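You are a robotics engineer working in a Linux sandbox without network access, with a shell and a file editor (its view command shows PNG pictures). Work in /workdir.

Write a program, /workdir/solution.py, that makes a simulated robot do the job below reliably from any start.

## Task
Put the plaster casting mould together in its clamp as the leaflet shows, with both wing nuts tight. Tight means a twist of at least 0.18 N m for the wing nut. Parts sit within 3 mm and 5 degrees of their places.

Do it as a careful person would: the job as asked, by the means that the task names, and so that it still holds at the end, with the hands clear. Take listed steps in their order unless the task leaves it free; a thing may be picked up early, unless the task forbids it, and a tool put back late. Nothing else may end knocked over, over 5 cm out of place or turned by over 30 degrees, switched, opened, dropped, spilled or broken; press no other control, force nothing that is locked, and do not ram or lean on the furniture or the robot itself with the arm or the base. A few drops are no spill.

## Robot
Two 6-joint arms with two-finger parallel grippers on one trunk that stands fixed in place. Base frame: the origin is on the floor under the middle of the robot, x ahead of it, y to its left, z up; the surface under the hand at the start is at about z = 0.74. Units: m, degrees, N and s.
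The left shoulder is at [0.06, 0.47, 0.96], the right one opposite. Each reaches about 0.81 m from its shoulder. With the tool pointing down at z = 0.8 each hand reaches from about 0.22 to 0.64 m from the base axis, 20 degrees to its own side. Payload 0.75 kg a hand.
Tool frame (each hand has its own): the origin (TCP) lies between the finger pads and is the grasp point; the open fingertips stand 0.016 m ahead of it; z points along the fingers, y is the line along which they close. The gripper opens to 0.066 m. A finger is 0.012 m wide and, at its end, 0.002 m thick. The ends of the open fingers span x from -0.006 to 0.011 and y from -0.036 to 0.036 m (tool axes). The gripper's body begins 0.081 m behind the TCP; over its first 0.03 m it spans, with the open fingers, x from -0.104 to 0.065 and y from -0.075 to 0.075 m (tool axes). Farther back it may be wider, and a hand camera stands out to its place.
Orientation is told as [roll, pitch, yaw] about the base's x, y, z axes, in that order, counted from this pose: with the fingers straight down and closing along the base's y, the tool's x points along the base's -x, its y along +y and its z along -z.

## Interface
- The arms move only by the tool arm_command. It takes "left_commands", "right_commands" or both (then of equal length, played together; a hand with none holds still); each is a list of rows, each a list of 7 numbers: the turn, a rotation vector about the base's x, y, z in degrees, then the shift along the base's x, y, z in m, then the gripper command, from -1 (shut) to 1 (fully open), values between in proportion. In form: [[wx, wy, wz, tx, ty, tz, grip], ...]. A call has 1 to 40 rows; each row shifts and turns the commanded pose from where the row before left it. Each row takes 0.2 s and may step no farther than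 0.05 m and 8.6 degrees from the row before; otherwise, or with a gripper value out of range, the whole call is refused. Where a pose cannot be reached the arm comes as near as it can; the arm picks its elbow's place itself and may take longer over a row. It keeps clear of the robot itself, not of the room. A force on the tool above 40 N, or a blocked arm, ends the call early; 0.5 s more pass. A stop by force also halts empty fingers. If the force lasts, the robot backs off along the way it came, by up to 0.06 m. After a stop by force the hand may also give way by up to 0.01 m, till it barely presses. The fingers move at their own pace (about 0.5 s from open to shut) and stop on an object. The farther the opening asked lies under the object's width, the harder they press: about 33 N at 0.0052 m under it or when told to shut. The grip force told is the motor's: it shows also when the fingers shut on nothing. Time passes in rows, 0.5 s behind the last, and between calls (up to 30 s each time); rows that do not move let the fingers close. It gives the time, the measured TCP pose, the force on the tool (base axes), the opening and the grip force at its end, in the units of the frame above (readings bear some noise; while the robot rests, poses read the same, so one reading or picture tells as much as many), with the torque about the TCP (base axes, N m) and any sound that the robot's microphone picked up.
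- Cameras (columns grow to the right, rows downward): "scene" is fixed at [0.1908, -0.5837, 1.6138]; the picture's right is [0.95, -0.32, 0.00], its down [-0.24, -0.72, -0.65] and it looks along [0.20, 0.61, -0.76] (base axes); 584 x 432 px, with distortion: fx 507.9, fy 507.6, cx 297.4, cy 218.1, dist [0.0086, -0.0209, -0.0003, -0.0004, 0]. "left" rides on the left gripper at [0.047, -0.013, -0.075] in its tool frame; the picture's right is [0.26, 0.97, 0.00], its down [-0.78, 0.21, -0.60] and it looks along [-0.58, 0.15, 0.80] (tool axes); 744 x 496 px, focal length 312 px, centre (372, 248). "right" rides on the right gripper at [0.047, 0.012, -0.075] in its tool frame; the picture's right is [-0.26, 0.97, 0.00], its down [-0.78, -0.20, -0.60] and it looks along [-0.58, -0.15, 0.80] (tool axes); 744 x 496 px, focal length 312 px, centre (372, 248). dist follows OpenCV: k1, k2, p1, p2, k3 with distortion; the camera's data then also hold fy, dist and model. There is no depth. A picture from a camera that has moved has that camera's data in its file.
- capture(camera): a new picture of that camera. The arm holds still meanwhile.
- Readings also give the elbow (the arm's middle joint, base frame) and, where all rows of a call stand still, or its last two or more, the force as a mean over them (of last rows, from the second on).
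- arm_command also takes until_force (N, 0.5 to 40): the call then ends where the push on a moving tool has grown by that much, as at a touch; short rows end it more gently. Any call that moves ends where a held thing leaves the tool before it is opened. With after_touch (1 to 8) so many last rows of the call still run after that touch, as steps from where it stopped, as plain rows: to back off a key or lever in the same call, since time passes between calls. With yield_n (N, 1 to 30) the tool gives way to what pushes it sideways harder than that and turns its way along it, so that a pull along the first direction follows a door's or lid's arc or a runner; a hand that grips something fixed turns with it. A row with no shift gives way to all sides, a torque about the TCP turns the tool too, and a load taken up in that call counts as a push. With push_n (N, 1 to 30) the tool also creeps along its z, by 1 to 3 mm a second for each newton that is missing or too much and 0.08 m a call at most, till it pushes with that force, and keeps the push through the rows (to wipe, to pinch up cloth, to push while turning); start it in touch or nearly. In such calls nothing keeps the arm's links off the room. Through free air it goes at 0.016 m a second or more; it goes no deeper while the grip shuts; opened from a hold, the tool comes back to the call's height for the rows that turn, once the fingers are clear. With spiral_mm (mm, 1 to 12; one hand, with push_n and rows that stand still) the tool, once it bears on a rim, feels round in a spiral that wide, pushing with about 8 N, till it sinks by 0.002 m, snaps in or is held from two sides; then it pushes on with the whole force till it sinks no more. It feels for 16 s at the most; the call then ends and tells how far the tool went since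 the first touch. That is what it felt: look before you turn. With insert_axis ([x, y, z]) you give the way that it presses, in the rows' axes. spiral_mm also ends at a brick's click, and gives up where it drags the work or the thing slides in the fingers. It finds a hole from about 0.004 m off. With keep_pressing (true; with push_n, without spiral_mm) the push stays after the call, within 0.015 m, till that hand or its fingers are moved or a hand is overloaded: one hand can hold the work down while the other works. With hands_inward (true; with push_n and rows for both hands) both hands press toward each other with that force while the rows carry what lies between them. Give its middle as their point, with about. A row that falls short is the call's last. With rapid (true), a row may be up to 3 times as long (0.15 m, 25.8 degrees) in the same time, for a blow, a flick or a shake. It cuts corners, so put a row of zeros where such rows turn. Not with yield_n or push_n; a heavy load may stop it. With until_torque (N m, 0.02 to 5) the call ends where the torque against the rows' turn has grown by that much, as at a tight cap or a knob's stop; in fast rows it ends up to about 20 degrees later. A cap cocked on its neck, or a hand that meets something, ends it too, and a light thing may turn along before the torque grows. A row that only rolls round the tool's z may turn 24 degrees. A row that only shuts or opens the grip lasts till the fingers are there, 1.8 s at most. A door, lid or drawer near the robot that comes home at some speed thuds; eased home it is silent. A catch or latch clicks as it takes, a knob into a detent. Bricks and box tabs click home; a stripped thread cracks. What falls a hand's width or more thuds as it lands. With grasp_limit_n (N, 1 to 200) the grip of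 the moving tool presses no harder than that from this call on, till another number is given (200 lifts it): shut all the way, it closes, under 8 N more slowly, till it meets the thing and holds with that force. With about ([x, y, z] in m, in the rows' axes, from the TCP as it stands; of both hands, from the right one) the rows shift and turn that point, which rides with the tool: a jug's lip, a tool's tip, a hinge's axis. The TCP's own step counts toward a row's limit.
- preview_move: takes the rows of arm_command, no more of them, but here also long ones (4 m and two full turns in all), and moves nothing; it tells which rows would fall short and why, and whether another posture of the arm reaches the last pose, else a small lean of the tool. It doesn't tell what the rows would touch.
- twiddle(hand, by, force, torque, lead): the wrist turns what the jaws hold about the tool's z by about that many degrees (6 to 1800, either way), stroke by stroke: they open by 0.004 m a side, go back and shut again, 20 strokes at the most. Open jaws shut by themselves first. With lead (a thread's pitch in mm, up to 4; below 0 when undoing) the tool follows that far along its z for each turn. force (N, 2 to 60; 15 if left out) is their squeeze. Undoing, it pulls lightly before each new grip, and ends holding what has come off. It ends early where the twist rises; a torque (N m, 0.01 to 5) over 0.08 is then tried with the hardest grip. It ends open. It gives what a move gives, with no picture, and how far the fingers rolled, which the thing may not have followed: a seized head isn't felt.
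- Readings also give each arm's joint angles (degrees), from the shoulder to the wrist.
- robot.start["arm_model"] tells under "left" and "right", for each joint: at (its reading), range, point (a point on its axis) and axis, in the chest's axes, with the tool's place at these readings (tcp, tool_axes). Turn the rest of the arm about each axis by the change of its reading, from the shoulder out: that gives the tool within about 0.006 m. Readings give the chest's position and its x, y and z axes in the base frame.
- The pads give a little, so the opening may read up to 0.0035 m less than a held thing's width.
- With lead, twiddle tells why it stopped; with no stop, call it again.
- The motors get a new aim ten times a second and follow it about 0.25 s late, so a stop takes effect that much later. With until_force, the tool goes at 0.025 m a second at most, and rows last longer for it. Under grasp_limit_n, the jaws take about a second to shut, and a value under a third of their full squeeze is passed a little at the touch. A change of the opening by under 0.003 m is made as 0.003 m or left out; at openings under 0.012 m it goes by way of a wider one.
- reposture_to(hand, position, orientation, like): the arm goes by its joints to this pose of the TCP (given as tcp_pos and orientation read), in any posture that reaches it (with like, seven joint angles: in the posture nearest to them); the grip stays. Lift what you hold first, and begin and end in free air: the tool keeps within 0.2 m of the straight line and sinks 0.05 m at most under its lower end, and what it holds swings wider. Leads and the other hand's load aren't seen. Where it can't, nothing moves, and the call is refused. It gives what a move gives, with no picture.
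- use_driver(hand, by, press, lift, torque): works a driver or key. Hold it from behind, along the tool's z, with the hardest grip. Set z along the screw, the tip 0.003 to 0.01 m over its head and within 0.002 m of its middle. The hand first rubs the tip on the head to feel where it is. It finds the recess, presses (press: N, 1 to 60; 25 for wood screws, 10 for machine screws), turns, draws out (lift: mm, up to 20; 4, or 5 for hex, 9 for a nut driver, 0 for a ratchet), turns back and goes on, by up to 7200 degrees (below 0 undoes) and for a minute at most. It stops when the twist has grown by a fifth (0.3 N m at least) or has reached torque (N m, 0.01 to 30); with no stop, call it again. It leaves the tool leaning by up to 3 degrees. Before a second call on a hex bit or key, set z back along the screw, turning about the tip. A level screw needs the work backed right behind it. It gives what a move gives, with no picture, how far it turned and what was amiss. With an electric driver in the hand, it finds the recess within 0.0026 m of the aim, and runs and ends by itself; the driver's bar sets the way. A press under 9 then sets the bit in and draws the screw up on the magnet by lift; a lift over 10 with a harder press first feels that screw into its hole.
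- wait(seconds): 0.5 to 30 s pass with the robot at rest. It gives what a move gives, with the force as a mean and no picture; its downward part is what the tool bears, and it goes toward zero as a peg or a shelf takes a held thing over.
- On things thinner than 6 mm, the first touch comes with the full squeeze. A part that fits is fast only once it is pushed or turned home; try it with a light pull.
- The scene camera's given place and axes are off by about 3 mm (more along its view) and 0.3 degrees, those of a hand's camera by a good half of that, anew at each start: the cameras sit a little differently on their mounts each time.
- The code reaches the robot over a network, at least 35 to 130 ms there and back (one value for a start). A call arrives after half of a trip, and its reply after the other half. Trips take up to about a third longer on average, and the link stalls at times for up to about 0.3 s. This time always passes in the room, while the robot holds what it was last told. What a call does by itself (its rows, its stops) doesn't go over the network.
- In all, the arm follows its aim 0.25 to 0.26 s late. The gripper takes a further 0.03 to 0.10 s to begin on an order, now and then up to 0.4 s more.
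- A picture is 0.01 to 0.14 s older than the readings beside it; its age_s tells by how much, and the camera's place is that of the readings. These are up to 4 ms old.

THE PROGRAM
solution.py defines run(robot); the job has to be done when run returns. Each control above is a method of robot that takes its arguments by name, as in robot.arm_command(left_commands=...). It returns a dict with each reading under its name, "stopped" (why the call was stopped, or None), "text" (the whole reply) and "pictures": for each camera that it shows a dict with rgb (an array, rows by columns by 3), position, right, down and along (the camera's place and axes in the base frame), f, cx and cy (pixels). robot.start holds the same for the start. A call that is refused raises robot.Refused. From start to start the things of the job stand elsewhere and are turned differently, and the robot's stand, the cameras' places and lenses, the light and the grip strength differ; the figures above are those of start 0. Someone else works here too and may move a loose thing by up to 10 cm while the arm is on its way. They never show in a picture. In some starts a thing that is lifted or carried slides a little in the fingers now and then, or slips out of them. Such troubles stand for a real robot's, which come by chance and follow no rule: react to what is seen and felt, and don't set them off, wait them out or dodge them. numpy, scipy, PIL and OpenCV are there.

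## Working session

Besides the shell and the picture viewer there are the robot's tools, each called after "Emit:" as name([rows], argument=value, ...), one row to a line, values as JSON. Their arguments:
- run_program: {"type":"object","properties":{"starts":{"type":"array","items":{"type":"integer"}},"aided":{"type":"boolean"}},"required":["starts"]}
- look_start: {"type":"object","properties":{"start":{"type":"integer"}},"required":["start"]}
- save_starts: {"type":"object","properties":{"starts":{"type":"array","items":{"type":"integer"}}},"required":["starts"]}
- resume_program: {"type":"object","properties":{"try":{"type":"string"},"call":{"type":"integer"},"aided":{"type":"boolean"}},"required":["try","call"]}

Start 0 reads:
time_s: 0.0
left_tcp_pos: [0.3632, 0.2057, 1.0148]
left_orientation: [0.7, 0.9, -0.2]
left_contact_force: [0.4, -0.9, -0.1]
left_torque: [0.03, -0.02, -0.03]
left_gripper_width: 0.0661
left_grasp_force: 0.1
left_joint angles: [41.1, 9.5, 0.0, 86.6, 0.1, 85.2, 40.8]
left_elbow: [0.141, 0.399, 1.246]
right_tcp_pos: [0.3386, -0.097, 1.0131]
right_orientation: [-1.1, 0.7, 0.3]
right_contact_force: [-0.2, -1.0, -0.2]
right_torque: [-0.03, 0.0, 0.0]
right_gripper_width: 0.0661
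right_grasp_force: 0.1
right_joint angles: [53.3, 22.5, 0.0, 67.8, -0.1, 91.0, 52.9]
right_elbow: [0.162, -0.334, 1.2141]
chest position: [0.0, -0.0, 0.96]
chest axes: [[1.0, 0.0004, 0.0], [-0.0004, 1.0, 0.0], [0.0, 0.0, 1.0]]
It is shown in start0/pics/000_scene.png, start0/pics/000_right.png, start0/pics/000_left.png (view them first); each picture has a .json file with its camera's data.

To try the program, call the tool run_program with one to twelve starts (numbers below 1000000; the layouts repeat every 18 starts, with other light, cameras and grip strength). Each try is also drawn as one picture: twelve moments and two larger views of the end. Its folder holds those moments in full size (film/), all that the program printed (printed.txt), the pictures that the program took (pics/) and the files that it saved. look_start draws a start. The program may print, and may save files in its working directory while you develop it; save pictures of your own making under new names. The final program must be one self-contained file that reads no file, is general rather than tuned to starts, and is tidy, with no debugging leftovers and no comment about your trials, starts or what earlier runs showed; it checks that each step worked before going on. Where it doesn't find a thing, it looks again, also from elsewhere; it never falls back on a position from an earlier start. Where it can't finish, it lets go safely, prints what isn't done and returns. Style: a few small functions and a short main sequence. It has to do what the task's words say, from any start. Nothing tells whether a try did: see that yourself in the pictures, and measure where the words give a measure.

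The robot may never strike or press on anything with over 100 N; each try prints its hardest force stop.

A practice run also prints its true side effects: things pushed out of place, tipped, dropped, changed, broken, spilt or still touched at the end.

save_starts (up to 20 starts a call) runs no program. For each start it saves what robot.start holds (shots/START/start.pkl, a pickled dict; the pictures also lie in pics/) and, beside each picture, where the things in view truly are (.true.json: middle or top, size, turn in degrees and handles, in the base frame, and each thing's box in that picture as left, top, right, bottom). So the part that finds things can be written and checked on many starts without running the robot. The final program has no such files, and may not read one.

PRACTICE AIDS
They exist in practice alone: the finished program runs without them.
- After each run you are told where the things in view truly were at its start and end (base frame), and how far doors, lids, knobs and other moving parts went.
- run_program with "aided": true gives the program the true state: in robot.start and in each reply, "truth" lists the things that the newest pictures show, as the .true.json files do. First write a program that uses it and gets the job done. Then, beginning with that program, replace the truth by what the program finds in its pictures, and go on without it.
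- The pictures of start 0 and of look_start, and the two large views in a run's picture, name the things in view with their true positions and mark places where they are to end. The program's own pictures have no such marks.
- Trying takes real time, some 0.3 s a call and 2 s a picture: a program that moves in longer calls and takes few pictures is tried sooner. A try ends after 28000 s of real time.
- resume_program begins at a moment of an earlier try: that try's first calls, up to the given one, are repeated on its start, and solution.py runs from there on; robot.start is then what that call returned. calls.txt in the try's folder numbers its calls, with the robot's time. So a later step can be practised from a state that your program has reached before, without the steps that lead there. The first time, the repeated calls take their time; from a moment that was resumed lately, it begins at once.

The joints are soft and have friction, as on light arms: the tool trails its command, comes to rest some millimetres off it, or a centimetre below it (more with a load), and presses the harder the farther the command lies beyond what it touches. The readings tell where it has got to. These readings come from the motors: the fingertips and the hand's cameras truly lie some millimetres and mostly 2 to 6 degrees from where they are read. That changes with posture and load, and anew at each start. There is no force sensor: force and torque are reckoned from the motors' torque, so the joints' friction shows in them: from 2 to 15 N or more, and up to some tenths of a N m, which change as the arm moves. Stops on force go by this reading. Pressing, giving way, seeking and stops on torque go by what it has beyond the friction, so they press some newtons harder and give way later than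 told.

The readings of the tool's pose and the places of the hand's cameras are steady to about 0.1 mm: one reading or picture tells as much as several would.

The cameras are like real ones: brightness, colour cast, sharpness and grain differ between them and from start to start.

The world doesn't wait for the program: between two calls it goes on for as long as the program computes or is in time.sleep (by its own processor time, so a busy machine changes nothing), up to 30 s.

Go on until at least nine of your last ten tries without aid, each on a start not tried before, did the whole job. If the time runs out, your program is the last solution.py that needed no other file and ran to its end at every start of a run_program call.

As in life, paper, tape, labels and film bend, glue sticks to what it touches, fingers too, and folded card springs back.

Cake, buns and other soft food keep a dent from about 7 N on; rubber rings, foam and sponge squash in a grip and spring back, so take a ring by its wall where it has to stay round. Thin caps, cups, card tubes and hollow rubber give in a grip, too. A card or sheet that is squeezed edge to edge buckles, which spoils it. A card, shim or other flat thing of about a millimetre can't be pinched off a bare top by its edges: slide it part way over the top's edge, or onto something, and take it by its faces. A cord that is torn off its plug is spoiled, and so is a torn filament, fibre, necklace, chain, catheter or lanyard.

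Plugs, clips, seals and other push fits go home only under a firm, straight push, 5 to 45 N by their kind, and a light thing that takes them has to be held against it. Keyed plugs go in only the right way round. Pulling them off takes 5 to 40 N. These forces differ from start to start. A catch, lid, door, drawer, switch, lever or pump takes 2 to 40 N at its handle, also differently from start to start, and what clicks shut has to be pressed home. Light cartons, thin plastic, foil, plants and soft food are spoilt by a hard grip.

```bash
cd /workdir; ls -laR . | head -50; cat start0/pics/*.json; nproc; free -g; python3 -c "import cv2, numpy, scipy; print(cv2.__version__, numpy.__version__, scipy.__version__)"
```

```text
.:
total 16
drwxr-xr-x  4 agent agent 4096 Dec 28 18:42 .
drwxr-xr-x 22 root  root  4096 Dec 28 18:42 ..
drwxr-xr-x  2 agent agent 4096 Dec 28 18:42 pics
drwxr-xr-x  3 agent agent 4096 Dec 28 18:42 start0

./pics:
total 8
drwxr-xr-x 2 agent agent 4096 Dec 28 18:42 .
drwxr-xr-x 4 agent agent 4096 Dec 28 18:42 ..

./start0:
total 12
drwxr-xr-x 3 agent agent 4096 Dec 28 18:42 .
drwxr-xr-x 4 agent agent 4096 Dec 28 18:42 ..
drwxr-xr-x 2 agent agent 4096 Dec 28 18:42 pics

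./start0/pics:
total 1272
drwxr-xr-x 2 agent agent   4096 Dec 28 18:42 .
drwxr-xr-x 3 agent agent   4096 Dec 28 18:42 ..
-rw-r--r-- 1 agent agent    196 Jan  1  1970 000_left.json
-rw-r--r-- 1 agent agent 474531 Jan  1  1970 000_left.png
-rw-r--r-- 1 agent agent    200 Jan  1  1970 000_right.json
-rw-r--r-- 1 agent agent 439769 Jan  1  1970 000_right.png
-rw-r--r-- 1 agent agent    279 Jan  1  1970 000_scene.json
-rw-r--r-- 1 agent agent 363242 Jan  1  1970 000_scene.png
{"position": [0.3167, 0.1929, 1.0904], "right": [-0.2541, 0.967, 0.0155], "down": [0.7843, 0.1966, 0.5884], "along": [0.566, 0.1617, -0.8084], "f": 311.6, "cx": 372.0, "cy": 248.0, "age_s": 0.053}{"position": [0.2926, -0.0843, 1.0891], "right": [0.2488, 0.9683, -0.021], "down": [0.7831, -0.1883, 0.5927], "along": [0.5699, -0.1639, -0.8051], "f": 311.6, "cx": 372.0, "cy": 248.0, "age_s": 0.032}{"position": [0.1908, -0.5837, 1.6138], "right": [0.9489, -0.3156, 0.0], "down": [-0.2405, -0.7232, -0.6474], "along": [0.2043, 0.6144, -0.7621], "f": 507.9, "cx": 297.4, "cy": 218.1, "fy": 507.6, "dist": [0.0086, -0.0209, -0.0003, -0.0004, 0], "model": "radial", "age_s": 0.047}2
               total        used        free      shared  buff/cache   available
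Mem:               3           0           3           0           0           3
Swap:              0           0           0
4.12.0 2.3.5 1.16.1
```

View /workdir/start0/pics/000_scene.png

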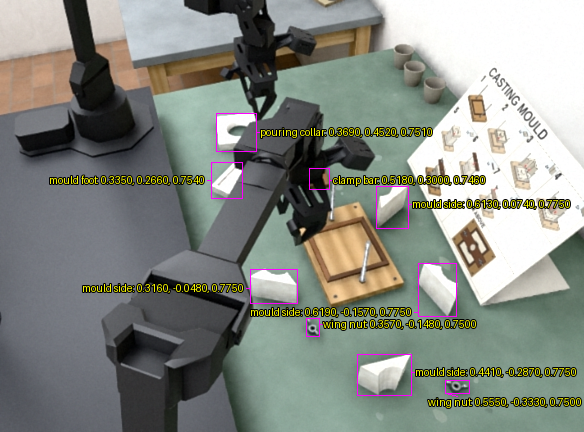

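View /workdir/start0/pics/000_right.png

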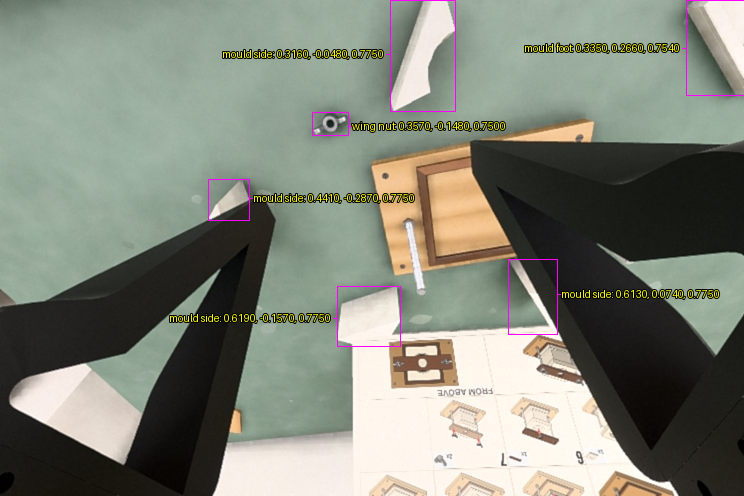

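View /workdir/start0/pics/000_left.png

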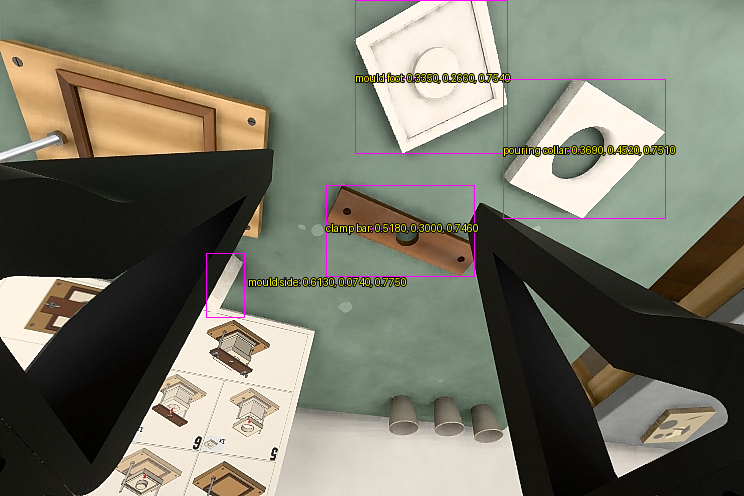

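Emit:
save_starts(starts=[0,1,2,3,4,5,6,7,8,9,10,11,12,13,14,15,16,17])

```text
shots/0: start.pkl, pics/000_scene.true.json, pics/000_right.true.json, pics/000_left.true.json
shots/1: start.pkl, pics/000_scene.true.json, pics/000_right.true.json, pics/000_left.true.json
shots/2: start.pkl, pics/000_scene.true.json, pics/000_right.true.json, pics/000_left.true.json
shots/3: start.pkl, pics/000_scene.true.json, pics/000_right.true.json, pics/000_left.true.json
shots/4: start.pkl, pics/000_scene.true.json, pics/000_right.true.json, pics/000_left.true.json
shots/5: start.pkl, pics/000_scene.true.json, pics/000_right.true.json, pics/000_left.true.json
shots/6: start.pkl, pics/000_scene.true.json, pics/000_right.true.json, pics/000_left.true.json
shots/7: start.pkl, pics/000_scene.true.json, pics/000_right.true.json, pics/000_left.true.json
shots/8: start.pkl, pics/000_scene.true.json, pics/000_right.true.json, pics/000_left.true.json
shots/9: start.pkl, pics/000_scene.true.json, pics/000_right.true.json, pics/000_left.true.json
shots/10: start.pkl, pics/000_scene.true.json, pics/000_right.true.json, pics/000_left.true.json
shots/11: start.pkl, pics/000_scene.true.json, pics/000_right.true.json, pics/000_left.true.json
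shots/12: start.pkl, pics/000_scene.true.json, pics/000_right.true.json, pics/000_left.true.json
shots/13: start.pkl, pics/000_scene.true.json, pics/000_right.true.json, pics/000_left.true.json
shots/14: start.pkl, pics/000_scene.true.json, pics/000_right.true.json, pics/000_left.true.json
shots/15: start.pkl, pics/000_scene.true.json, pics/000_right.true.json, pics/000_left.true.json
shots/16: start.pkl, pics/000_scene.true.json, pics/000_right.true.json, pics/000_left.true.json
shots/17: start.pkl, pics/000_scene.true.json, pics/000_right.true.json, pics/000_left.true.json
```

Emit:
look_start(start=1)

```text
time_s: 0.0
left_tcp_pos: [0.3051, 0.1805, 1.1022]
left_orientation: [0.9, 0.8, 0.0]
left_contact_force: [-0.4, -0.2, 1.2]
left_torque: [-0.02, -0.04, 0.04]
left_gripper_width: 0.0659
left_grasp_force: 0.1
left_joint angles: [49.7, 5.4, 0.0, 75.2, 0.1, 100.6, 49.6]
left_elbow: [0.117, 0.4029, 1.2528]
right_tcp_pos: [0.2836, -0.0527, 1.0644]
right_orientation: [-1.0, 0.6, 0.4]
right_contact_force: [-0.1, -0.4, 0.9]
right_torque: [0.0, 0.02, 0.02]
right_gripper_width: 0.0659
right_grasp_force: 0.1
right_joint angles: [61.7, 25.6, 0.0, 53.0, 0.1, 102.6, 61.3]
right_elbow: [0.147, -0.3079, 1.205]
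chest position: [0.0001, 0.0, 0.9601]
chest axes: [[1.0, 0.0004, 0.0], [-0.0004, 1.0, 0.0], [0.0, 0.0, 1.0]]
pictures: runs/002_start1/pics/000_scene.png, runs/002_start1/pics/000_right.png, runs/002_start1/pics/000_left.png
```

```bash
cd /workdir; ls shots/0 shots/0/pics; cat shots/0/pics/000_scene.true.json; echo; cat shots/0/pics/000_left.true.json; python3 -c "
import pickle
d=pickle.load(open('shots/0/start.pkl','rb'))
for k,v in d.items():
    if k=='pictures':
        for c in v: print(c,{a:(b if a!='rgb' else b.shape) for a,b in v[c].items()})
    else: print(k,repr(v))
"
```

```text
shots/0:
pics
start.pkl

shots/0/pics:
000_left.json
000_left.png
000_left.true.json
000_right.json
000_right.png
000_right.true.json
000_scene.json
000_scene.png
000_scene.true.json
{"time_s": 0.0, "things": [{"name": "mould foot", "centre": [0.335, 0.266, 0.754], "size": [0.112, 0.112, 0.029], "yaw": 130.0, "tilt": 0, "foot_top_z": [0.74, 0.769], "box": [211, 162, 242, 198]}, {"name": "mould side", "centre": [0.441, -0.287, 0.775], "size": [0.09, 0.029, 0.07], "yaw": 176.0, "tilt": 0, "foot_top_z": [0.74, 0.81], "box": [357, 354, 411, 395]}, {"name": "mould side", "centre": [0.316, -0.048, 0.775], "size": [0.09, 0.029, 0.07], "yaw": -31.0, "tilt": 0, "foot_top_z": [0.74, 0.81], "box": [250, 269, 297, 303]}, {"name": "mould side", "centre": [0.613, 0.074, 0.775], "size": [0.09, 0.029, 0.07], "yaw": 25.0, "tilt": 0, "foot_top_z": [0.74, 0.81], "box": [376, 186, 408, 228]}, {"name": "mould side", "centre": [0.619, -0.157, 0.775], "size": [0.09, 0.029, 0.07], "yaw": -78.0, "tilt": 0, "foot_top_z": [0.74, 0.81], "box": [418, 263, 456, 316]}, {"name": "pouring collar", "centre": [0.369, 0.452, 0.751], "size": [0.112, 0.112, 0.022], "yaw": 80.0, "tilt": 0, "foot_top_z": [0.74, 0.762],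 "box": [216, 113, 256, 151]}, {"name": "clamp bar", "centre": [0.518, 0.3, 0.746], "size": [0.206, 0.05, 0.012], "yaw": 78.0, "tilt": 0, "foot_top_z": [0.74, 0.752], "box": [309, 168, 329, 189]}, {"name": "wing nut", "centre": [0.555, -0.333, 0.75], "size": [0.04, 0.019, 0.021], "yaw": -33.0, "tilt": 0, "foot_top_z": [0.74, 0.761], "box": [445, 380, 469, 393]}, {"name": "wing nut", "centre": [0.357, -0.148, 0.75], "size": [0.04, 0.019, 0.021], "yaw": 101.0, "tilt": 0, "foot_top_z": [0.74, 0.761], "box": [306, 318, 319, 336]}]}
{"time_s": 0.0, "things": [{"name": "mould foot", "centre": [0.335, 0.266, 0.754], "size": [0.112, 0.112, 0.029], "yaw": 130.0, "tilt": 0, "foot_top_z": [0.74, 0.769], "box": [355, 0, 507, 153]}, {"name": "mould side", "centre": [0.441, -0.287, 0.775], "size": [0.09, 0.029, 0.07], "yaw": 176.0, "tilt": 0, "foot_top_z": [0.74, 0.81]}, {"name": "mould side", "centre": [0.316, -0.048, 0.775], "size": [0.09, 0.029, 0.07], "yaw": -31.0, "tilt": 0, "foot_top_z": [0.74, 0.81]}, {"name": "mould side", "centre": [0.613, 0.074, 0.775], "size": [0.09, 0.029, 0.07], "yaw": 25.0, "tilt": 0, "foot_top_z": [0.74, 0.81], "box": [206, 253, 244, 317]}, {"name": "mould side", "centre": [0.619, -0.157, 0.775], "size": [0.09, 0.029, 0.07], "yaw": -78.0, "tilt": 0, "foot_top_z": [0.74, 0.81]}, {"name": "pouring collar", "centre": [0.369, 0.452, 0.751], "size": [0.112, 0.112, 0.022], "yaw": 80.0, "tilt": 0, "foot_top_z": [0.74, 0.762], "box": [503, 79, 665, 218]}, {"name": "clamp bar", "centre": [0.518, 0.3, 0.746], "size": [0.206, 0.05, 0.012], "yaw": 78.0, "tilt": 0, "foot_top_z": [0.74, 0.752], "box": [326, 185, 474, 276]}, {"name": "wing nut", "centre": [0.555, -0.333, 0.75], "size": [0.04, 0.019, 0.021], "yaw": -33.0, "tilt": 0, "foot_top_z": [0.74, 0.761]}, {"name":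 "wing nut", "centre": [0.357, -0.148, 0.75], "size": [0.04, 0.019, 0.021], "yaw": 101.0, "tilt": 0, "foot_top_z": [0.74, 0.761]}]}stopped None
text 'time_s: 0.0\nleft_tcp_pos: [0.3632, 0.2057, 1.0148]\nleft_orientation: [0.7, 0.9, -0.2]\nleft_contact_force: [0.4, -0.9, -0.1]\nleft_torque: [0.03, -0.02, -0.03]\nleft_gripper_width: 0.0661\nleft_grasp_force: 0.1\nleft_joint angles: [41.1, 9.5, 0.0, 86.6, 0.1, 85.2, 40.8]\nleft_elbow: [0.141, 0.399, 1.246]\nright_tcp_pos: [0.3386, -0.097, 1.0131]\nright_orientation: [-1.1, 0.7, 0.3]\nright_contact_force: [-0.2, -1.0, -0.2]\nright_torque: [-0.03, 0.0, 0.0]\nright_gripper_width: 0.0661\nright_grasp_force: 0.1\nright_joint angles: [53.3, 22.5, 0.0, 67.8, -0.1, 91.0, 52.9]\nright_elbow: [0.162, -0.334, 1.2141]\nchest position: [0.0, -0.0, 0.96]\nchest axes: [[1.0, 0.0004, 0.0], [-0.0004, 1.0, 0.0], [0.0, 0.0, 1.0]]'
time_s 0.0
left_tcp_pos [0.3632, 0.2057, 1.0148]
left_orientation [0.7, 0.9, -0.2]
left_contact_force [0.4, -0.9, -0.1]
left_torque [0.03, -0.02, -0.03]
left_gripper_width 0.0661
left_grasp_force 0.1
left_joint angles [41.1, 9.5, 0.0, 86.6, 0.1, 85.2, 40.8]
left_elbow [0.141, 0.399, 1.246]
right_tcp_pos [0.3386, -0.097, 1.0131]
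right_orientation [-1.1, 0.7, 0.3]
right_contact_force [-0.2, -1.0, -0.2]
right_torque [-0.03, 0.0, 0.0]
right_gripper_width 0.0661
right_grasp_force 0.1
right_joint angles [53.3, 22.5, 0.0, 67.8, -0.1, 91.0, 52.9]
right_elbow [0.162, -0.334, 1.2141]
chest position [0.0, -0.0, 0.96]
chest axes [[1.0, 0.0004, 0.0], [-0.0004, 1.0, 0.0], [0.0, 0.0, 1.0]]
scene {'position': array([ 0.1908, -0.5837,  1.6138]), 'right': array([ 0.9489, -0.3156,  0.    ]), 'down': array([-0.2405, -0.7232, -0.6474]), 'along': array([ 0.2043,  0.6144, -0.7621]), 'f': 507.9, 'cx': 297.4, 'cy': 218.1, 'fy': 507.6, 'dist': array([ 0.0086, -0.0209, -0.0003, -0.0004,  0.    ]), 'model': 'radial', 'age_s': 0.047, 'rgb': (432, 584, 3)}
right {'position': array([ 0.2926, -0.0843,  1.0891]), 'right': array([ 0.2488,  0.9683, -0.021 ]), 'down': array([ 0.7831, -0.1883,  0.5927]), 'along': array([ 0.5699, -0.1639, -0.8051]), 'f': 311.6, 'cx': 372.0, 'cy': 248.0, 'age_s': 0.032, 'rgb': (496, 744, 3)}
left {'position': array([0.3167, 0.1929, 1.0904]), 'right': array([-0.2541,  0.967 ,  0.0155]), 'down': array([0.7843, 0.1966, 0.5884]), 'along': array([ 0.566 ,  0.1617, -0.8084]), 'f': 311.6, 'cx': 372.0, 'cy': 248.0, 'age_s': 0.053, 'rgb': (496, 744, 3)}
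arm_model {'left': {'at': [41.06, 9.47, 0.0, 86.56, 0.1, 85.18, 40.79], 'range': [[-175.0, 175.0], [-104.0, 70.0], [0.0, 0.0], [2.0, 178.0], [-175.0, 175.0], [-105.0, 126.0], [-175.0, 175.0]], 'point': [[0.06, 0.47, -0.048], [0.06, 0.47, 0.0], [0.06, 0.47, 0.0], [0.1415, 0.399, 0.2861], [0.2915, 0.2684, 0.2651], [0.3665, 0.203, 0.2546], [0.3647, 0.2044, 0.1498]], 'axis': [[0.0, 0.0, -1.0], [0.6568, 0.7541, 0.0], [0.0, 0.0, 0.0], [0.6568, 0.7541, 0.0], [-0.7499, 0.6532, 0.1051], [0.6567, 0.7542, -0.0017], [0.0171, -0.0127, 0.9998]], 'slides': [False, False, False, False, False, False, False], 'tcp': [0.3632, 0.2056, 0.0549], 'tool_axes': [[-0.9999, 0.0036, 0.0163], [0.0038, 0.9999, 0.0126], [-0.0163, 0.0126, -0.9998]]}, 'right': {'at': [53.25, 22.51, 0.0, 67.76, -0.06, 91.05, 52.88], 'range': [[-175.0, 175.0], [-104.0, 70.0], [0.0, 0.0], [2.0, 178.0], [-175.0, 175.0], [-105.0, 126.0], [-175.0, 175.0]], 'point': [[0.06, -0.47, -0.0481], [0.06, -0.47, 0.0], [0.06, -0.47, 0.0], [0.1616, -0.3339, 0.2543], [0.2813, -0.1736, 0.2534], [0.3411, -0.0935, 0.2529], [0.3398, -0.0955, 0.1482]], 'axis': [[0.0, 0.0, 1.0], [-0.8013, 0.5983, 0.0], [0.0, 0.0, 0.0], [-0.8013, 0.5983, 0.0], [0.5983, 0.8013, -0.0048], [-0.8013, 0.5983, -0.001], [-0.013, -0.0191, -0.9997]], 'slides': [False, False, False, False, False, False, False], 'tcp': [0.3386, -0.0973, 0.0532], 'tool_axes': [[-0.9999, -0.0055, 0.0123], [-0.0058, 0.9998, -0.019], [-0.0122, -0.0191, -0.9997]]}}
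```

View /workdir/runs/002_start1/pics/000_scene.png

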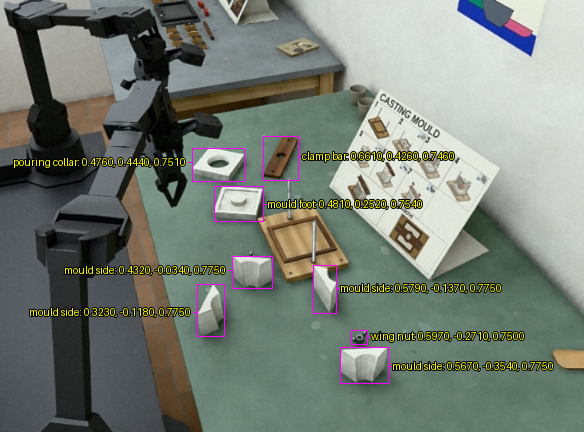

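```bash
cd /workdir; cat > survey.py <<'E'
import pickle, json, numpy as np, cv2
ims=[]
for s in range(18):
    d=pickle.load(open(f'shots/{s}/start.pkl','rb'))
    T={}
    for c in ['scene','left','right']:
        for t in json.load(open(f'shots/{s}/pics/000_{c}.true.json'))['things']:
            T[(t['name'],tuple(t['centre']))]=t
    print('---',s,d['left_tcp_pos'],d['right_tcp_pos'],d['chest position'],d['pictures']['scene']['position'])
    for k,t in sorted(T.items()): print('   ',t['name'],t['centre'],t['size'],t['yaw'],t['tilt'],t['foot_top_z'])
    ims.append(d['pictures']['scene']['rgb'][:,:,::-1])
for i in range(3):
    cv2.imwrite(f'/tmp/m{i}.png',np.vstack([np.hstack(ims[i*6:i*6+3]),np.hstack(ims[i*6+3:i*6+6])]))
E
python3 survey.py
```

```text
--- 0 [0.3632, 0.2057, 1.0148] [0.3386, -0.097, 1.0131] [0.0, -0.0, 0.96] [ 0.1908 -0.5837  1.6138]
    clamp bar [0.518, 0.3, 0.746] [0.206, 0.05, 0.012] 78.0 0 [0.74, 0.752]
    mould foot [0.335, 0.266, 0.754] [0.112, 0.112, 0.029] 130.0 0 [0.74, 0.769]
    mould side [0.316, -0.048, 0.775] [0.09, 0.029, 0.07] -31.0 0 [0.74, 0.81]
    mould side [0.441, -0.287, 0.775] [0.09, 0.029, 0.07] 176.0 0 [0.74, 0.81]
    mould side [0.613, 0.074, 0.775] [0.09, 0.029, 0.07] 25.0 0 [0.74, 0.81]
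    mould side [0.619, -0.157, 0.775] [0.09, 0.029, 0.07] -78.0 0 [0.74, 0.81]
    pouring collar [0.369, 0.452, 0.751] [0.112, 0.112, 0.022] 80.0 0 [0.74, 0.762]
    wing nut [0.357, -0.148, 0.75] [0.04, 0.019, 0.021] 101.0 0 [0.74, 0.761]
    wing nut [0.555, -0.333, 0.75] [0.04, 0.019, 0.021] -33.0 0 [0.74, 0.761]
--- 1 [0.3051, 0.1805, 1.1022] [0.2836, -0.0527, 1.0644] [0.0001, 0.0, 0.9601] [ 0.2111 -0.9629  1.7335]
    clamp bar [0.661, 0.426, 0.746] [0.206, 0.05, 0.012] 56.0 0 [0.74, 0.752]
    mould foot [0.481, 0.252, 0.754] [0.112, 0.112, 0.029] 154.0 0 [0.74, 0.769]
    mould side [0.323, -0.118, 0.775] [0.09, 0.029, 0.07] -125.0 0 [0.74, 0.81]
    mould side [0.432, -0.034, 0.775] [0.09, 0.029, 0.07] 154.0 0 [0.74, 0.81]
    mould side [0.567, -0.354, 0.775] [0.09, 0.029, 0.07] 164.0 0 [0.74, 0.81]
    mould side [0.579, -0.137, 0.775] [0.09, 0.029, 0.07] -86.0 0 [0.74, 0.81]
    pouring collar [0.476, 0.444, 0.751] [0.112, 0.112, 0.022] 51.0 0 [0.74, 0.762]
    wing nut [0.445, 0.037, 0.75] [0.04, 0.019, 0.021] 45.0 0 [0.74, 0.761]
    wing nut [0.597, -0.271, 0.75] [0.04, 0.019, 0.021] 16.0 0 [0.74, 0.761]
--- 2 [0.2824, 0.064, 1.0698] [0.3074, -0.1748, 1.097] [-0.0002, -0.0, 0.96] [0.3292 0.7502 1.537 ]
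    clamp bar [0.72, 0.291, 0.746] [0.206, 0.05, 0.012] -12.0 0 [0.74, 0.752]
    mould foot [0.427, 0.229, 0.754] [0.112, 0.112, 0.029] -1.0 0 [0.74, 0.769]
    mould side [0.464, -0.331, 0.775] [0.09, 0.029, 0.07] 127.0 0 [0.74, 0.81]
    mould side [0.544, -0.203, 0.775] [0.09, 0.029, 0.07] 157.0 0 [0.74, 0.81]
    mould side [0.626, -0.325, 0.775] [0.09, 0.029, 0.07] -74.0 0 [0.74, 0.81]
    mould side [0.635, 0.075, 0.775] [0.09, 0.029, 0.07] -61.0 0 [0.74, 0.81]
    pouring collar [0.468, 0.42, 0.751] [0.112, 0.112, 0.022] -178.0 0 [0.74, 0.762]
    wing nut [0.298, -0.268, 0.75] [0.04, 0.019, 0.021] -61.0 0 [0.74, 0.761]
    wing nut [0.433, -0.213, 0.75] [0.04, 0.019, 0.021] -40.0 0 [0.74, 0.761]
--- 3 [0.3505, 0.0366, 1.012] [0.4015, -0.2594, 1.0405] [-0.0, 0.0, 0.9598] [0.0262 0.5729 2.0104]
    clamp bar [0.67, 0.225, 0.746] [0.206, 0.05, 0.012] 88.0 0 [0.74, 0.752]
    mould foot [0.502, 0.153, 0.754] [0.112, 0.112, 0.029] -168.0 0 [0.74, 0.769]
    mould side [0.383, -0.015, 0.775] [0.09, 0.029, 0.07] -22.0 0 [0.74, 0.81]
    mould side [0.393, -0.311, 0.775] [0.09, 0.029, 0.07] 148.0 0 [0.74, 0.81]
    mould side [0.5, -0.306, 0.775] [0.09, 0.029, 0.07] -57.0 0 [0.74, 0.81]
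    mould side [0.682, -0.22, 0.775] [0.09, 0.029, 0.07] 38.0 0 [0.74, 0.81]
    pouring collar [0.547, 0.311, 0.751] [0.112, 0.112, 0.022] -115.0 0 [0.74, 0.762]
    wing nut [0.609, -0.487, 0.75] [0.04, 0.019, 0.021] -32.0 0 [0.74, 0.761]
    wing nut [0.709, -0.348, 0.75] [0.04, 0.019, 0.021] 34.0 0 [0.74, 0.761]
--- 4 [0.3448, 0.321, 1.053] [0.286, 0.0267, 1.0151] [-0.0001, 0.0, 0.9599] [0.2458 1.0231 1.4906]
    clamp bar [0.683, 0.358, 0.746] [0.206, 0.05, 0.012] 83.0 0 [0.74, 0.752]
    mould foot [0.351, 0.371, 0.754] [0.112, 0.112, 0.029] -149.0 0 [0.74, 0.769]
    mould side [0.385, -0.091, 0.775] [0.09, 0.029, 0.07] 62.0 0 [0.74, 0.81]
    mould side [0.397, 0.222, 0.775] [0.09, 0.029, 0.07] -6.0 0 [0.74, 0.81]
    mould side [0.486, 0.025, 0.775] [0.09, 0.029, 0.07] 168.0 0 [0.74, 0.81]
    mould side [0.571, -0.103, 0.775] [0.09, 0.029, 0.07] 55.0 0 [0.74, 0.81]
    pouring collar [0.39, 0.63, 0.751] [0.112, 0.112, 0.022] -61.0 0 [0.74, 0.762]
    wing nut [0.405, 0.107, 0.75] [0.04, 0.019, 0.021] 135.0 0 [0.74, 0.761]
    wing nut [0.692, 0.111, 0.75] [0.04, 0.019, 0.021] 162.0 0 [0.74, 0.761]
--- 5 [0.2792, 0.0738, 1.0495] [0.2939, -0.1982, 1.1402] [0.0001, 0.0001, 0.96] [0.2106 0.7538 1.6071]
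    clamp bar [0.58, 0.334, 0.746] [0.206, 0.05, 0.012] -43.0 0 [0.74, 0.752]
    mould foot [0.373, 0.192, 0.754] [0.112, 0.112, 0.029] 62.0 0 [0.74, 0.769]
    mould side [0.321, -0.018, 0.775] [0.09, 0.029, 0.07] -132.0 0 [0.74, 0.81]
    mould side [0.476, -0.407, 0.775] [0.09, 0.029, 0.07] -112.0 0 [0.74, 0.81]
    mould side [0.559, -0.326, 0.775] [0.09, 0.029, 0.07] 90.0 0 [0.74, 0.81]
    mould side [0.619, -0.093, 0.775] [0.09, 0.029, 0.07] 75.0 0 [0.74, 0.81]
    pouring collar [0.334, 0.444, 0.751] [0.112, 0.112, 0.022] 114.0 0 [0.74, 0.762]
    wing nut [0.372, -0.216, 0.75] [0.04, 0.019, 0.021] -89.0 0 [0.74, 0.761]
    wing nut [0.45, -0.195, 0.75] [0.04, 0.019, 0.021] 96.0 0 [0.74, 0.761]
--- 6 [0.3356, 0.1116, 1.0139] [0.3189, -0.1518, 1.0145] [0.0001, -0.0001, 0.96] [0.3427 0.7734 1.5871]
    clamp bar [0.659, 0.129, 0.746] [0.206, 0.05, 0.012] 91.0 0 [0.74, 0.752]
    mould foot [0.338, 0.238, 0.754] [0.112, 0.112, 0.029] 84.0 0 [0.74, 0.769]
    mould side [0.334, -0.271, 0.775] [0.09, 0.029, 0.07] -12.0 0 [0.74, 0.81]
    mould side [0.517, -0.194, 0.775] [0.09, 0.029, 0.07] 62.0 0 [0.74, 0.81]
    mould side [0.576, -0.311, 0.775] [0.09, 0.029, 0.07] 154.0 0 [0.74, 0.81]
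    mould side [0.667, -0.062, 0.775] [0.09, 0.029, 0.07] -100.0 0 [0.74, 0.81]
    pouring collar [0.443, 0.43, 0.751] [0.112, 0.112, 0.022] 149.0 0 [0.74, 0.762]
    wing nut [0.316, -0.057, 0.75] [0.04, 0.019, 0.021] -174.0 0 [0.74, 0.761]
    wing nut [0.396, -0.153, 0.75] [0.04, 0.019, 0.021] -3.0 0 [0.74, 0.761]
--- 7 [0.2953, 0.1961, 1.132] [0.3368, -0.1024, 1.0139] [0.0002, -0.0001, 0.9601] [0.4075 0.7295 1.6813]
    clamp bar [0.726, 0.434, 0.746] [0.206, 0.05, 0.012] 58.0 0 [0.74, 0.752]
    mould foot [0.38, 0.238, 0.754] [0.112, 0.112, 0.029] -66.0 0 [0.74, 0.769]
    mould side [0.435, -0.245, 0.775] [0.09, 0.029, 0.07] -134.0 0 [0.74, 0.81]
    mould side [0.523, -0.153, 0.775] [0.09, 0.029, 0.07] 109.0 0 [0.74, 0.81]
    mould side [0.527, -0.052, 0.775] [0.09, 0.029, 0.07] -26.0 0 [0.74, 0.81]
    mould side [0.541, -0.302, 0.775] [0.09, 0.029, 0.07] -113.0 0 [0.74, 0.81]
    pouring collar [0.527, 0.418, 0.751] [0.112, 0.112, 0.022] -25.0 0 [0.74, 0.762]
    wing nut [0.314, -0.046, 0.75] [0.04, 0.019, 0.021] -65.0 0 [0.74, 0.761]
    wing nut [0.465, 0.099, 0.75] [0.04, 0.019, 0.021] 22.0 0 [0.74, 0.761]
--- 8 [0.3524, 0.0122, 1.0122] [0.2861, -0.2087, 1.1211] [0.0001, 0.0, 0.96] [-0.0933 -1.3769  1.9471]
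    clamp bar [0.664, 0.297, 0.746] [0.206, 0.05, 0.012] -163.0 0 [0.74, 0.752]
    mould foot [0.36, -0.131, 0.754] [0.112, 0.112, 0.029] 132.0 0 [0.74, 0.769]
    mould side [0.317, -0.313, 0.775] [0.09, 0.029, 0.07] 153.0 0 [0.74, 0.81]
    mould side [0.486, -0.381, 0.775] [0.09, 0.029, 0.07] -140.0 0 [0.74, 0.81]
    mould side [0.608, -0.47, 0.775] [0.09, 0.029, 0.07] -87.0 0 [0.74, 0.81]
    mould side [0.679, -0.237, 0.775] [0.09, 0.029, 0.07] 89.0 0 [0.74, 0.81]
    pouring collar [0.445, 0.29, 0.751] [0.112, 0.112, 0.022] -69.0 0 [0.74, 0.762]
    wing nut [0.372, -0.409, 0.75] [0.04, 0.019, 0.021] 32.0 0 [0.74, 0.761]
    wing nut [0.492, -0.271, 0.75] [0.04, 0.019, 0.021] -156.0 0 [0.74, 0.761]
--- 9 [0.283, 0.0602, 1.0755] [0.3777, -0.3239, 1.106] [0.0, 0.0002, 0.96] [0.2069 0.475  1.6899]
    clamp bar [0.627, 0.239, 0.746] [0.206, 0.05, 0.012] 48.0 0 [0.74, 0.752]
    mould foot [0.341, 0.043, 0.754] [0.112, 0.112, 0.029] 2.0 0 [0.74, 0.769]
    mould side [0.352, -0.139, 0.775] [0.09, 0.029, 0.07] 28.0 0 [0.74, 0.81]
    mould side [0.395, -0.333, 0.775] [0.09, 0.029, 0.07] 0.0 0 [0.74, 0.81]
    mould side [0.419, -0.396, 0.775] [0.09, 0.029, 0.07] 16.0 0 [0.74, 0.81]
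    mould side [0.583, -0.178, 0.775] [0.09, 0.029, 0.07] 83.0 0 [0.74, 0.81]
    pouring collar [0.368, 0.212, 0.751] [0.112, 0.112, 0.022] -16.0 0 [0.74, 0.762]
    wing nut [0.589, -0.409, 0.75] [0.04, 0.019, 0.021] -126.0 0 [0.74, 0.761]
    wing nut [0.592, -0.347, 0.75] [0.04, 0.019, 0.021] -160.0 0 [0.74, 0.761]
--- 10 [0.352, 0.2247, 1.015] [0.286, -0.0321, 1.0633] [-0.0, -0.0001, 0.9601] [ 0.3876 -0.7     1.4386]
    clamp bar [0.619, 0.442, 0.746] [0.206, 0.05, 0.012] 97.0 0 [0.74, 0.752]
    mould foot [0.395, 0.312, 0.754] [0.112, 0.112, 0.029] 6.0 0 [0.74, 0.769]
    mould side [0.319, -0.031, 0.775] [0.09, 0.029, 0.07] -29.0 0 [0.74, 0.81]
    mould side [0.518, -0.118, 0.775] [0.09, 0.029, 0.07] 153.0 0 [0.74, 0.81]
    mould side [0.547, -0.284, 0.775] [0.09, 0.029, 0.07] 32.0 0 [0.74, 0.81]
    mould side [0.625, 0.009, 0.775] [0.09, 0.029, 0.07] 161.0 0 [0.74, 0.81]
    pouring collar [0.409, 0.492, 0.751] [0.112, 0.112, 0.022] 150.0 0 [0.74, 0.762]
    wing nut [0.473, -0.222, 0.75] [0.04, 0.019, 0.021] 94.0 0 [0.74, 0.761]
    wing nut [0.59, 0.094, 0.75] [0.04, 0.019, 0.021] 59.0 0 [0.74, 0.761]
--- 11 [0.3463, 0.0723, 1.0381] [0.3079, -0.1754, 1.1021] [0.0001, -0.0001, 0.96] [0.3648 0.9077 1.4247]
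    clamp bar [0.608, 0.222, 0.746] [0.206, 0.05, 0.012] -82.0 0 [0.74, 0.752]
    mould foot [0.326, 0.183, 0.754] [0.112, 0.112, 0.029] -106.0 0 [0.74, 0.769]
    mould side [0.445, -0.204, 0.775] [0.09, 0.029, 0.07] -74.0 0 [0.74, 0.81]
    mould side [0.583, -0.142, 0.775] [0.09, 0.029, 0.07] -143.0 0 [0.74, 0.81]
    mould side [0.594, -0.379, 0.775] [0.09, 0.029, 0.07] 8.0 0 [0.74, 0.81]
    mould side [0.631, 0.004, 0.775] [0.09, 0.029, 0.07] -96.0 0 [0.74, 0.81]
    pouring collar [0.439, 0.437, 0.751] [0.112, 0.112, 0.022] -12.0 0 [0.74, 0.762]
    wing nut [0.38, -0.196, 0.75] [0.04, 0.019, 0.021] 70.0 0 [0.74, 0.761]
    wing nut [0.467, -0.328, 0.75] [0.04, 0.019, 0.021] 1.0 0 [0.74, 0.761]
--- 12 [0.339, 0.0969, 1.0129] [0.3224, -0.1445, 1.015] [0.0, 0.0001, 0.96] [ 0.3344 -0.8354  1.465 ]
    clamp bar [0.613, 0.226, 0.746] [0.206, 0.05, 0.012] -77.0 0 [0.74, 0.752]
    mould foot [0.393, 0.135, 0.754] [0.112, 0.112, 0.029] -93.0 0 [0.74, 0.769]
    mould side [0.329, -0.181, 0.775] [0.09, 0.029, 0.07] 179.0 0 [0.74, 0.81]
    mould side [0.402, -0.267, 0.775] [0.09, 0.029, 0.07] -141.0 0 [0.74, 0.81]
    mould side [0.509, -0.277, 0.775] [0.09, 0.029, 0.07] -68.0 0 [0.74, 0.81]
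    mould side [0.72, -0.341, 0.775] [0.09, 0.029, 0.07] -98.0 0 [0.74, 0.81]
    pouring collar [0.35, 0.293, 0.751] [0.112, 0.112, 0.022] 39.0 0 [0.74, 0.762]
    wing nut [0.42, 0.024, 0.75] [0.04, 0.019, 0.021] -5.0 0 [0.74, 0.761]
    wing nut [0.444, -0.403, 0.75] [0.04, 0.019, 0.021] 63.0 0 [0.74, 0.761]
--- 13 [0.3188, 0.1542, 1.0507] [0.3284, -0.1297, 1.0472] [0.0, 0.0001, 0.9599] [ 0.2753 -0.4919  1.6283]
    clamp bar [0.725, 0.395, 0.746] [0.206, 0.05, 0.012] -12.0 0 [0.74, 0.752]
    mould foot [0.465, 0.308, 0.754] [0.112, 0.112, 0.029] 86.0 0 [0.74, 0.769]
    mould side [0.333, -0.088, 0.775] [0.09, 0.029, 0.07] 129.0 0 [0.74, 0.81]
    mould side [0.473, -0.051, 0.775] [0.09, 0.029, 0.07] -49.0 0 [0.74, 0.81]
    mould side [0.515, -0.15, 0.775] [0.09, 0.029, 0.07] -174.0 0 [0.74, 0.81]
    mould side [0.612, -0.021, 0.775] [0.09, 0.029, 0.07] -155.0 0 [0.74, 0.81]
    pouring collar [0.567, 0.566, 0.751] [0.112, 0.112, 0.022] 99.0 0 [0.74, 0.762]
    wing nut [0.26, -0.132, 0.75] [0.04, 0.019, 0.021] -111.0 0 [0.74, 0.761]
    wing nut [0.625, -0.249, 0.75] [0.04, 0.019, 0.021] 164.0 0 [0.74, 0.761]
--- 14 [0.3105, 0.2809, 1.1019] [0.3515, -0.0133, 1.0118] [-0.0001, -0.0001, 0.9601] [0.0538 1.2322 1.6719]
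    clamp bar [0.654, 0.438, 0.746] [0.206, 0.05, 0.012] 151.0 0 [0.74, 0.752]
    mould foot [0.412, 0.392, 0.754] [0.112, 0.112, 0.029] -135.0 0 [0.74, 0.769]
    mould side [0.43, -0.301, 0.775] [0.09, 0.029, 0.07] -48.0 0 [0.74, 0.81]
    mould side [0.496, -0.165, 0.775] [0.09, 0.029, 0.07] 57.0 0 [0.74, 0.81]
    mould side [0.515, -0.053, 0.775] [0.09, 0.029, 0.07] -159.0 0 [0.74, 0.81]
    mould side [0.655, 0.121, 0.775] [0.09, 0.029, 0.07] -115.0 0 [0.74, 0.81]
    pouring collar [0.43, 0.602, 0.751] [0.112, 0.112, 0.022] -14.0 0 [0.74, 0.762]
    wing nut [0.303, 0.22, 0.75] [0.04, 0.019, 0.021] -64.0 0 [0.74, 0.761]
    wing nut [0.354, 0.063, 0.75] [0.04, 0.019, 0.021] -32.0 0 [0.74, 0.761]
--- 15 [0.2839, 0.0533, 1.0622] [0.395, -0.2698, 1.0637] [0.0, -0.0001, 0.9599] [ 0.0651 -0.9078  1.8272]
    clamp bar [0.612, 0.296, 0.746] [0.206, 0.05, 0.012] -95.0 0 [0.74, 0.752]
    mould foot [0.329, 0.135, 0.754] [0.112, 0.112, 0.029] -117.0 0 [0.74, 0.769]
    mould side [0.383, -0.308, 0.775] [0.09, 0.029, 0.07] -115.0 0 [0.74, 0.81]
    mould side [0.487, -0.266, 0.775] [0.09, 0.029, 0.07] 84.0 0 [0.74, 0.81]
    mould side [0.492, -0.408, 0.775] [0.09, 0.029, 0.07] -9.0 0 [0.74, 0.81]
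    mould side [0.643, 0.017, 0.775] [0.09, 0.029, 0.07] -74.0 0 [0.74, 0.81]
    pouring collar [0.619, 0.528, 0.751] [0.112, 0.112, 0.022] 133.0 0 [0.74, 0.762]
    wing nut [0.308, -0.185, 0.75] [0.04, 0.019, 0.021] 40.0 0 [0.74, 0.761]
    wing nut [0.516, -0.153, 0.75] [0.04, 0.019, 0.021] 37.0 0 [0.74, 0.761]
--- 16 [0.3273, 0.2614, 1.0934] [0.3506, -0.0259, 1.0126] [0.0001, -0.0002, 0.9603] [0.2057 0.9334 1.5195]
    clamp bar [0.559, 0.402, 0.746] [0.206, 0.05, 0.012] 118.0 0 [0.74, 0.752]
    mould foot [0.343, 0.307, 0.754] [0.112, 0.112, 0.029] 65.0 0 [0.74, 0.769]
    mould side [0.304, -0.208, 0.775] [0.09, 0.029, 0.07] 132.0 0 [0.74, 0.81]
    mould side [0.311, 0.04, 0.775] [0.09, 0.029, 0.07] 118.0 0 [0.74, 0.81]
    mould side [0.477, -0.181, 0.775] [0.09, 0.029, 0.07] 112.0 0 [0.74, 0.81]
    mould side [0.727, -0.149, 0.775] [0.09, 0.029, 0.07] -172.0 0 [0.74, 0.81]
    pouring collar [0.381, 0.533, 0.751] [0.112, 0.112, 0.022] 33.0 0 [0.74, 0.762]
    wing nut [0.469, -0.021, 0.75] [0.04, 0.019, 0.021] -30.0 0 [0.74, 0.761]
    wing nut [0.609, -0.045, 0.75] [0.04, 0.019, 0.021] -173.0 0 [0.74, 0.761]
--- 17 [0.3337, 0.1177, 1.0396] [0.3124, -0.1662, 1.1043] [-0.0001, -0.0001, 0.9601] [0.5441 0.798  1.5353]
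    clamp bar [0.649, 0.328, 0.746] [0.206, 0.05, 0.012] 102.0 0 [0.74, 0.752]
    mould foot [0.351, 0.178, 0.754] [0.112, 0.112, 0.029] -90.0 0 [0.74, 0.769]
    mould side [0.366, -0.011, 0.775] [0.09, 0.029, 0.07] 88.0 0 [0.74, 0.81]
    mould side [0.398, -0.245, 0.775] [0.09, 0.029, 0.07] -180.0 0 [0.74, 0.81]
    mould side [0.57, -0.222, 0.775] [0.09, 0.029, 0.07] 104.0 0 [0.74, 0.81]
    mould side [0.657, -0.306, 0.775] [0.09, 0.029, 0.07] -50.0 0 [0.74, 0.81]
    pouring collar [0.421, 0.401, 0.751] [0.112, 0.112, 0.022] -77.0 0 [0.74, 0.762]
    wing nut [0.312, -0.142, 0.75] [0.04, 0.019, 0.021] 11.0 0 [0.74, 0.761]
    wing nut [0.486, -0.156, 0.75] [0.04, 0.019, 0.021] 117.0 0 [0.74, 0.761]
```

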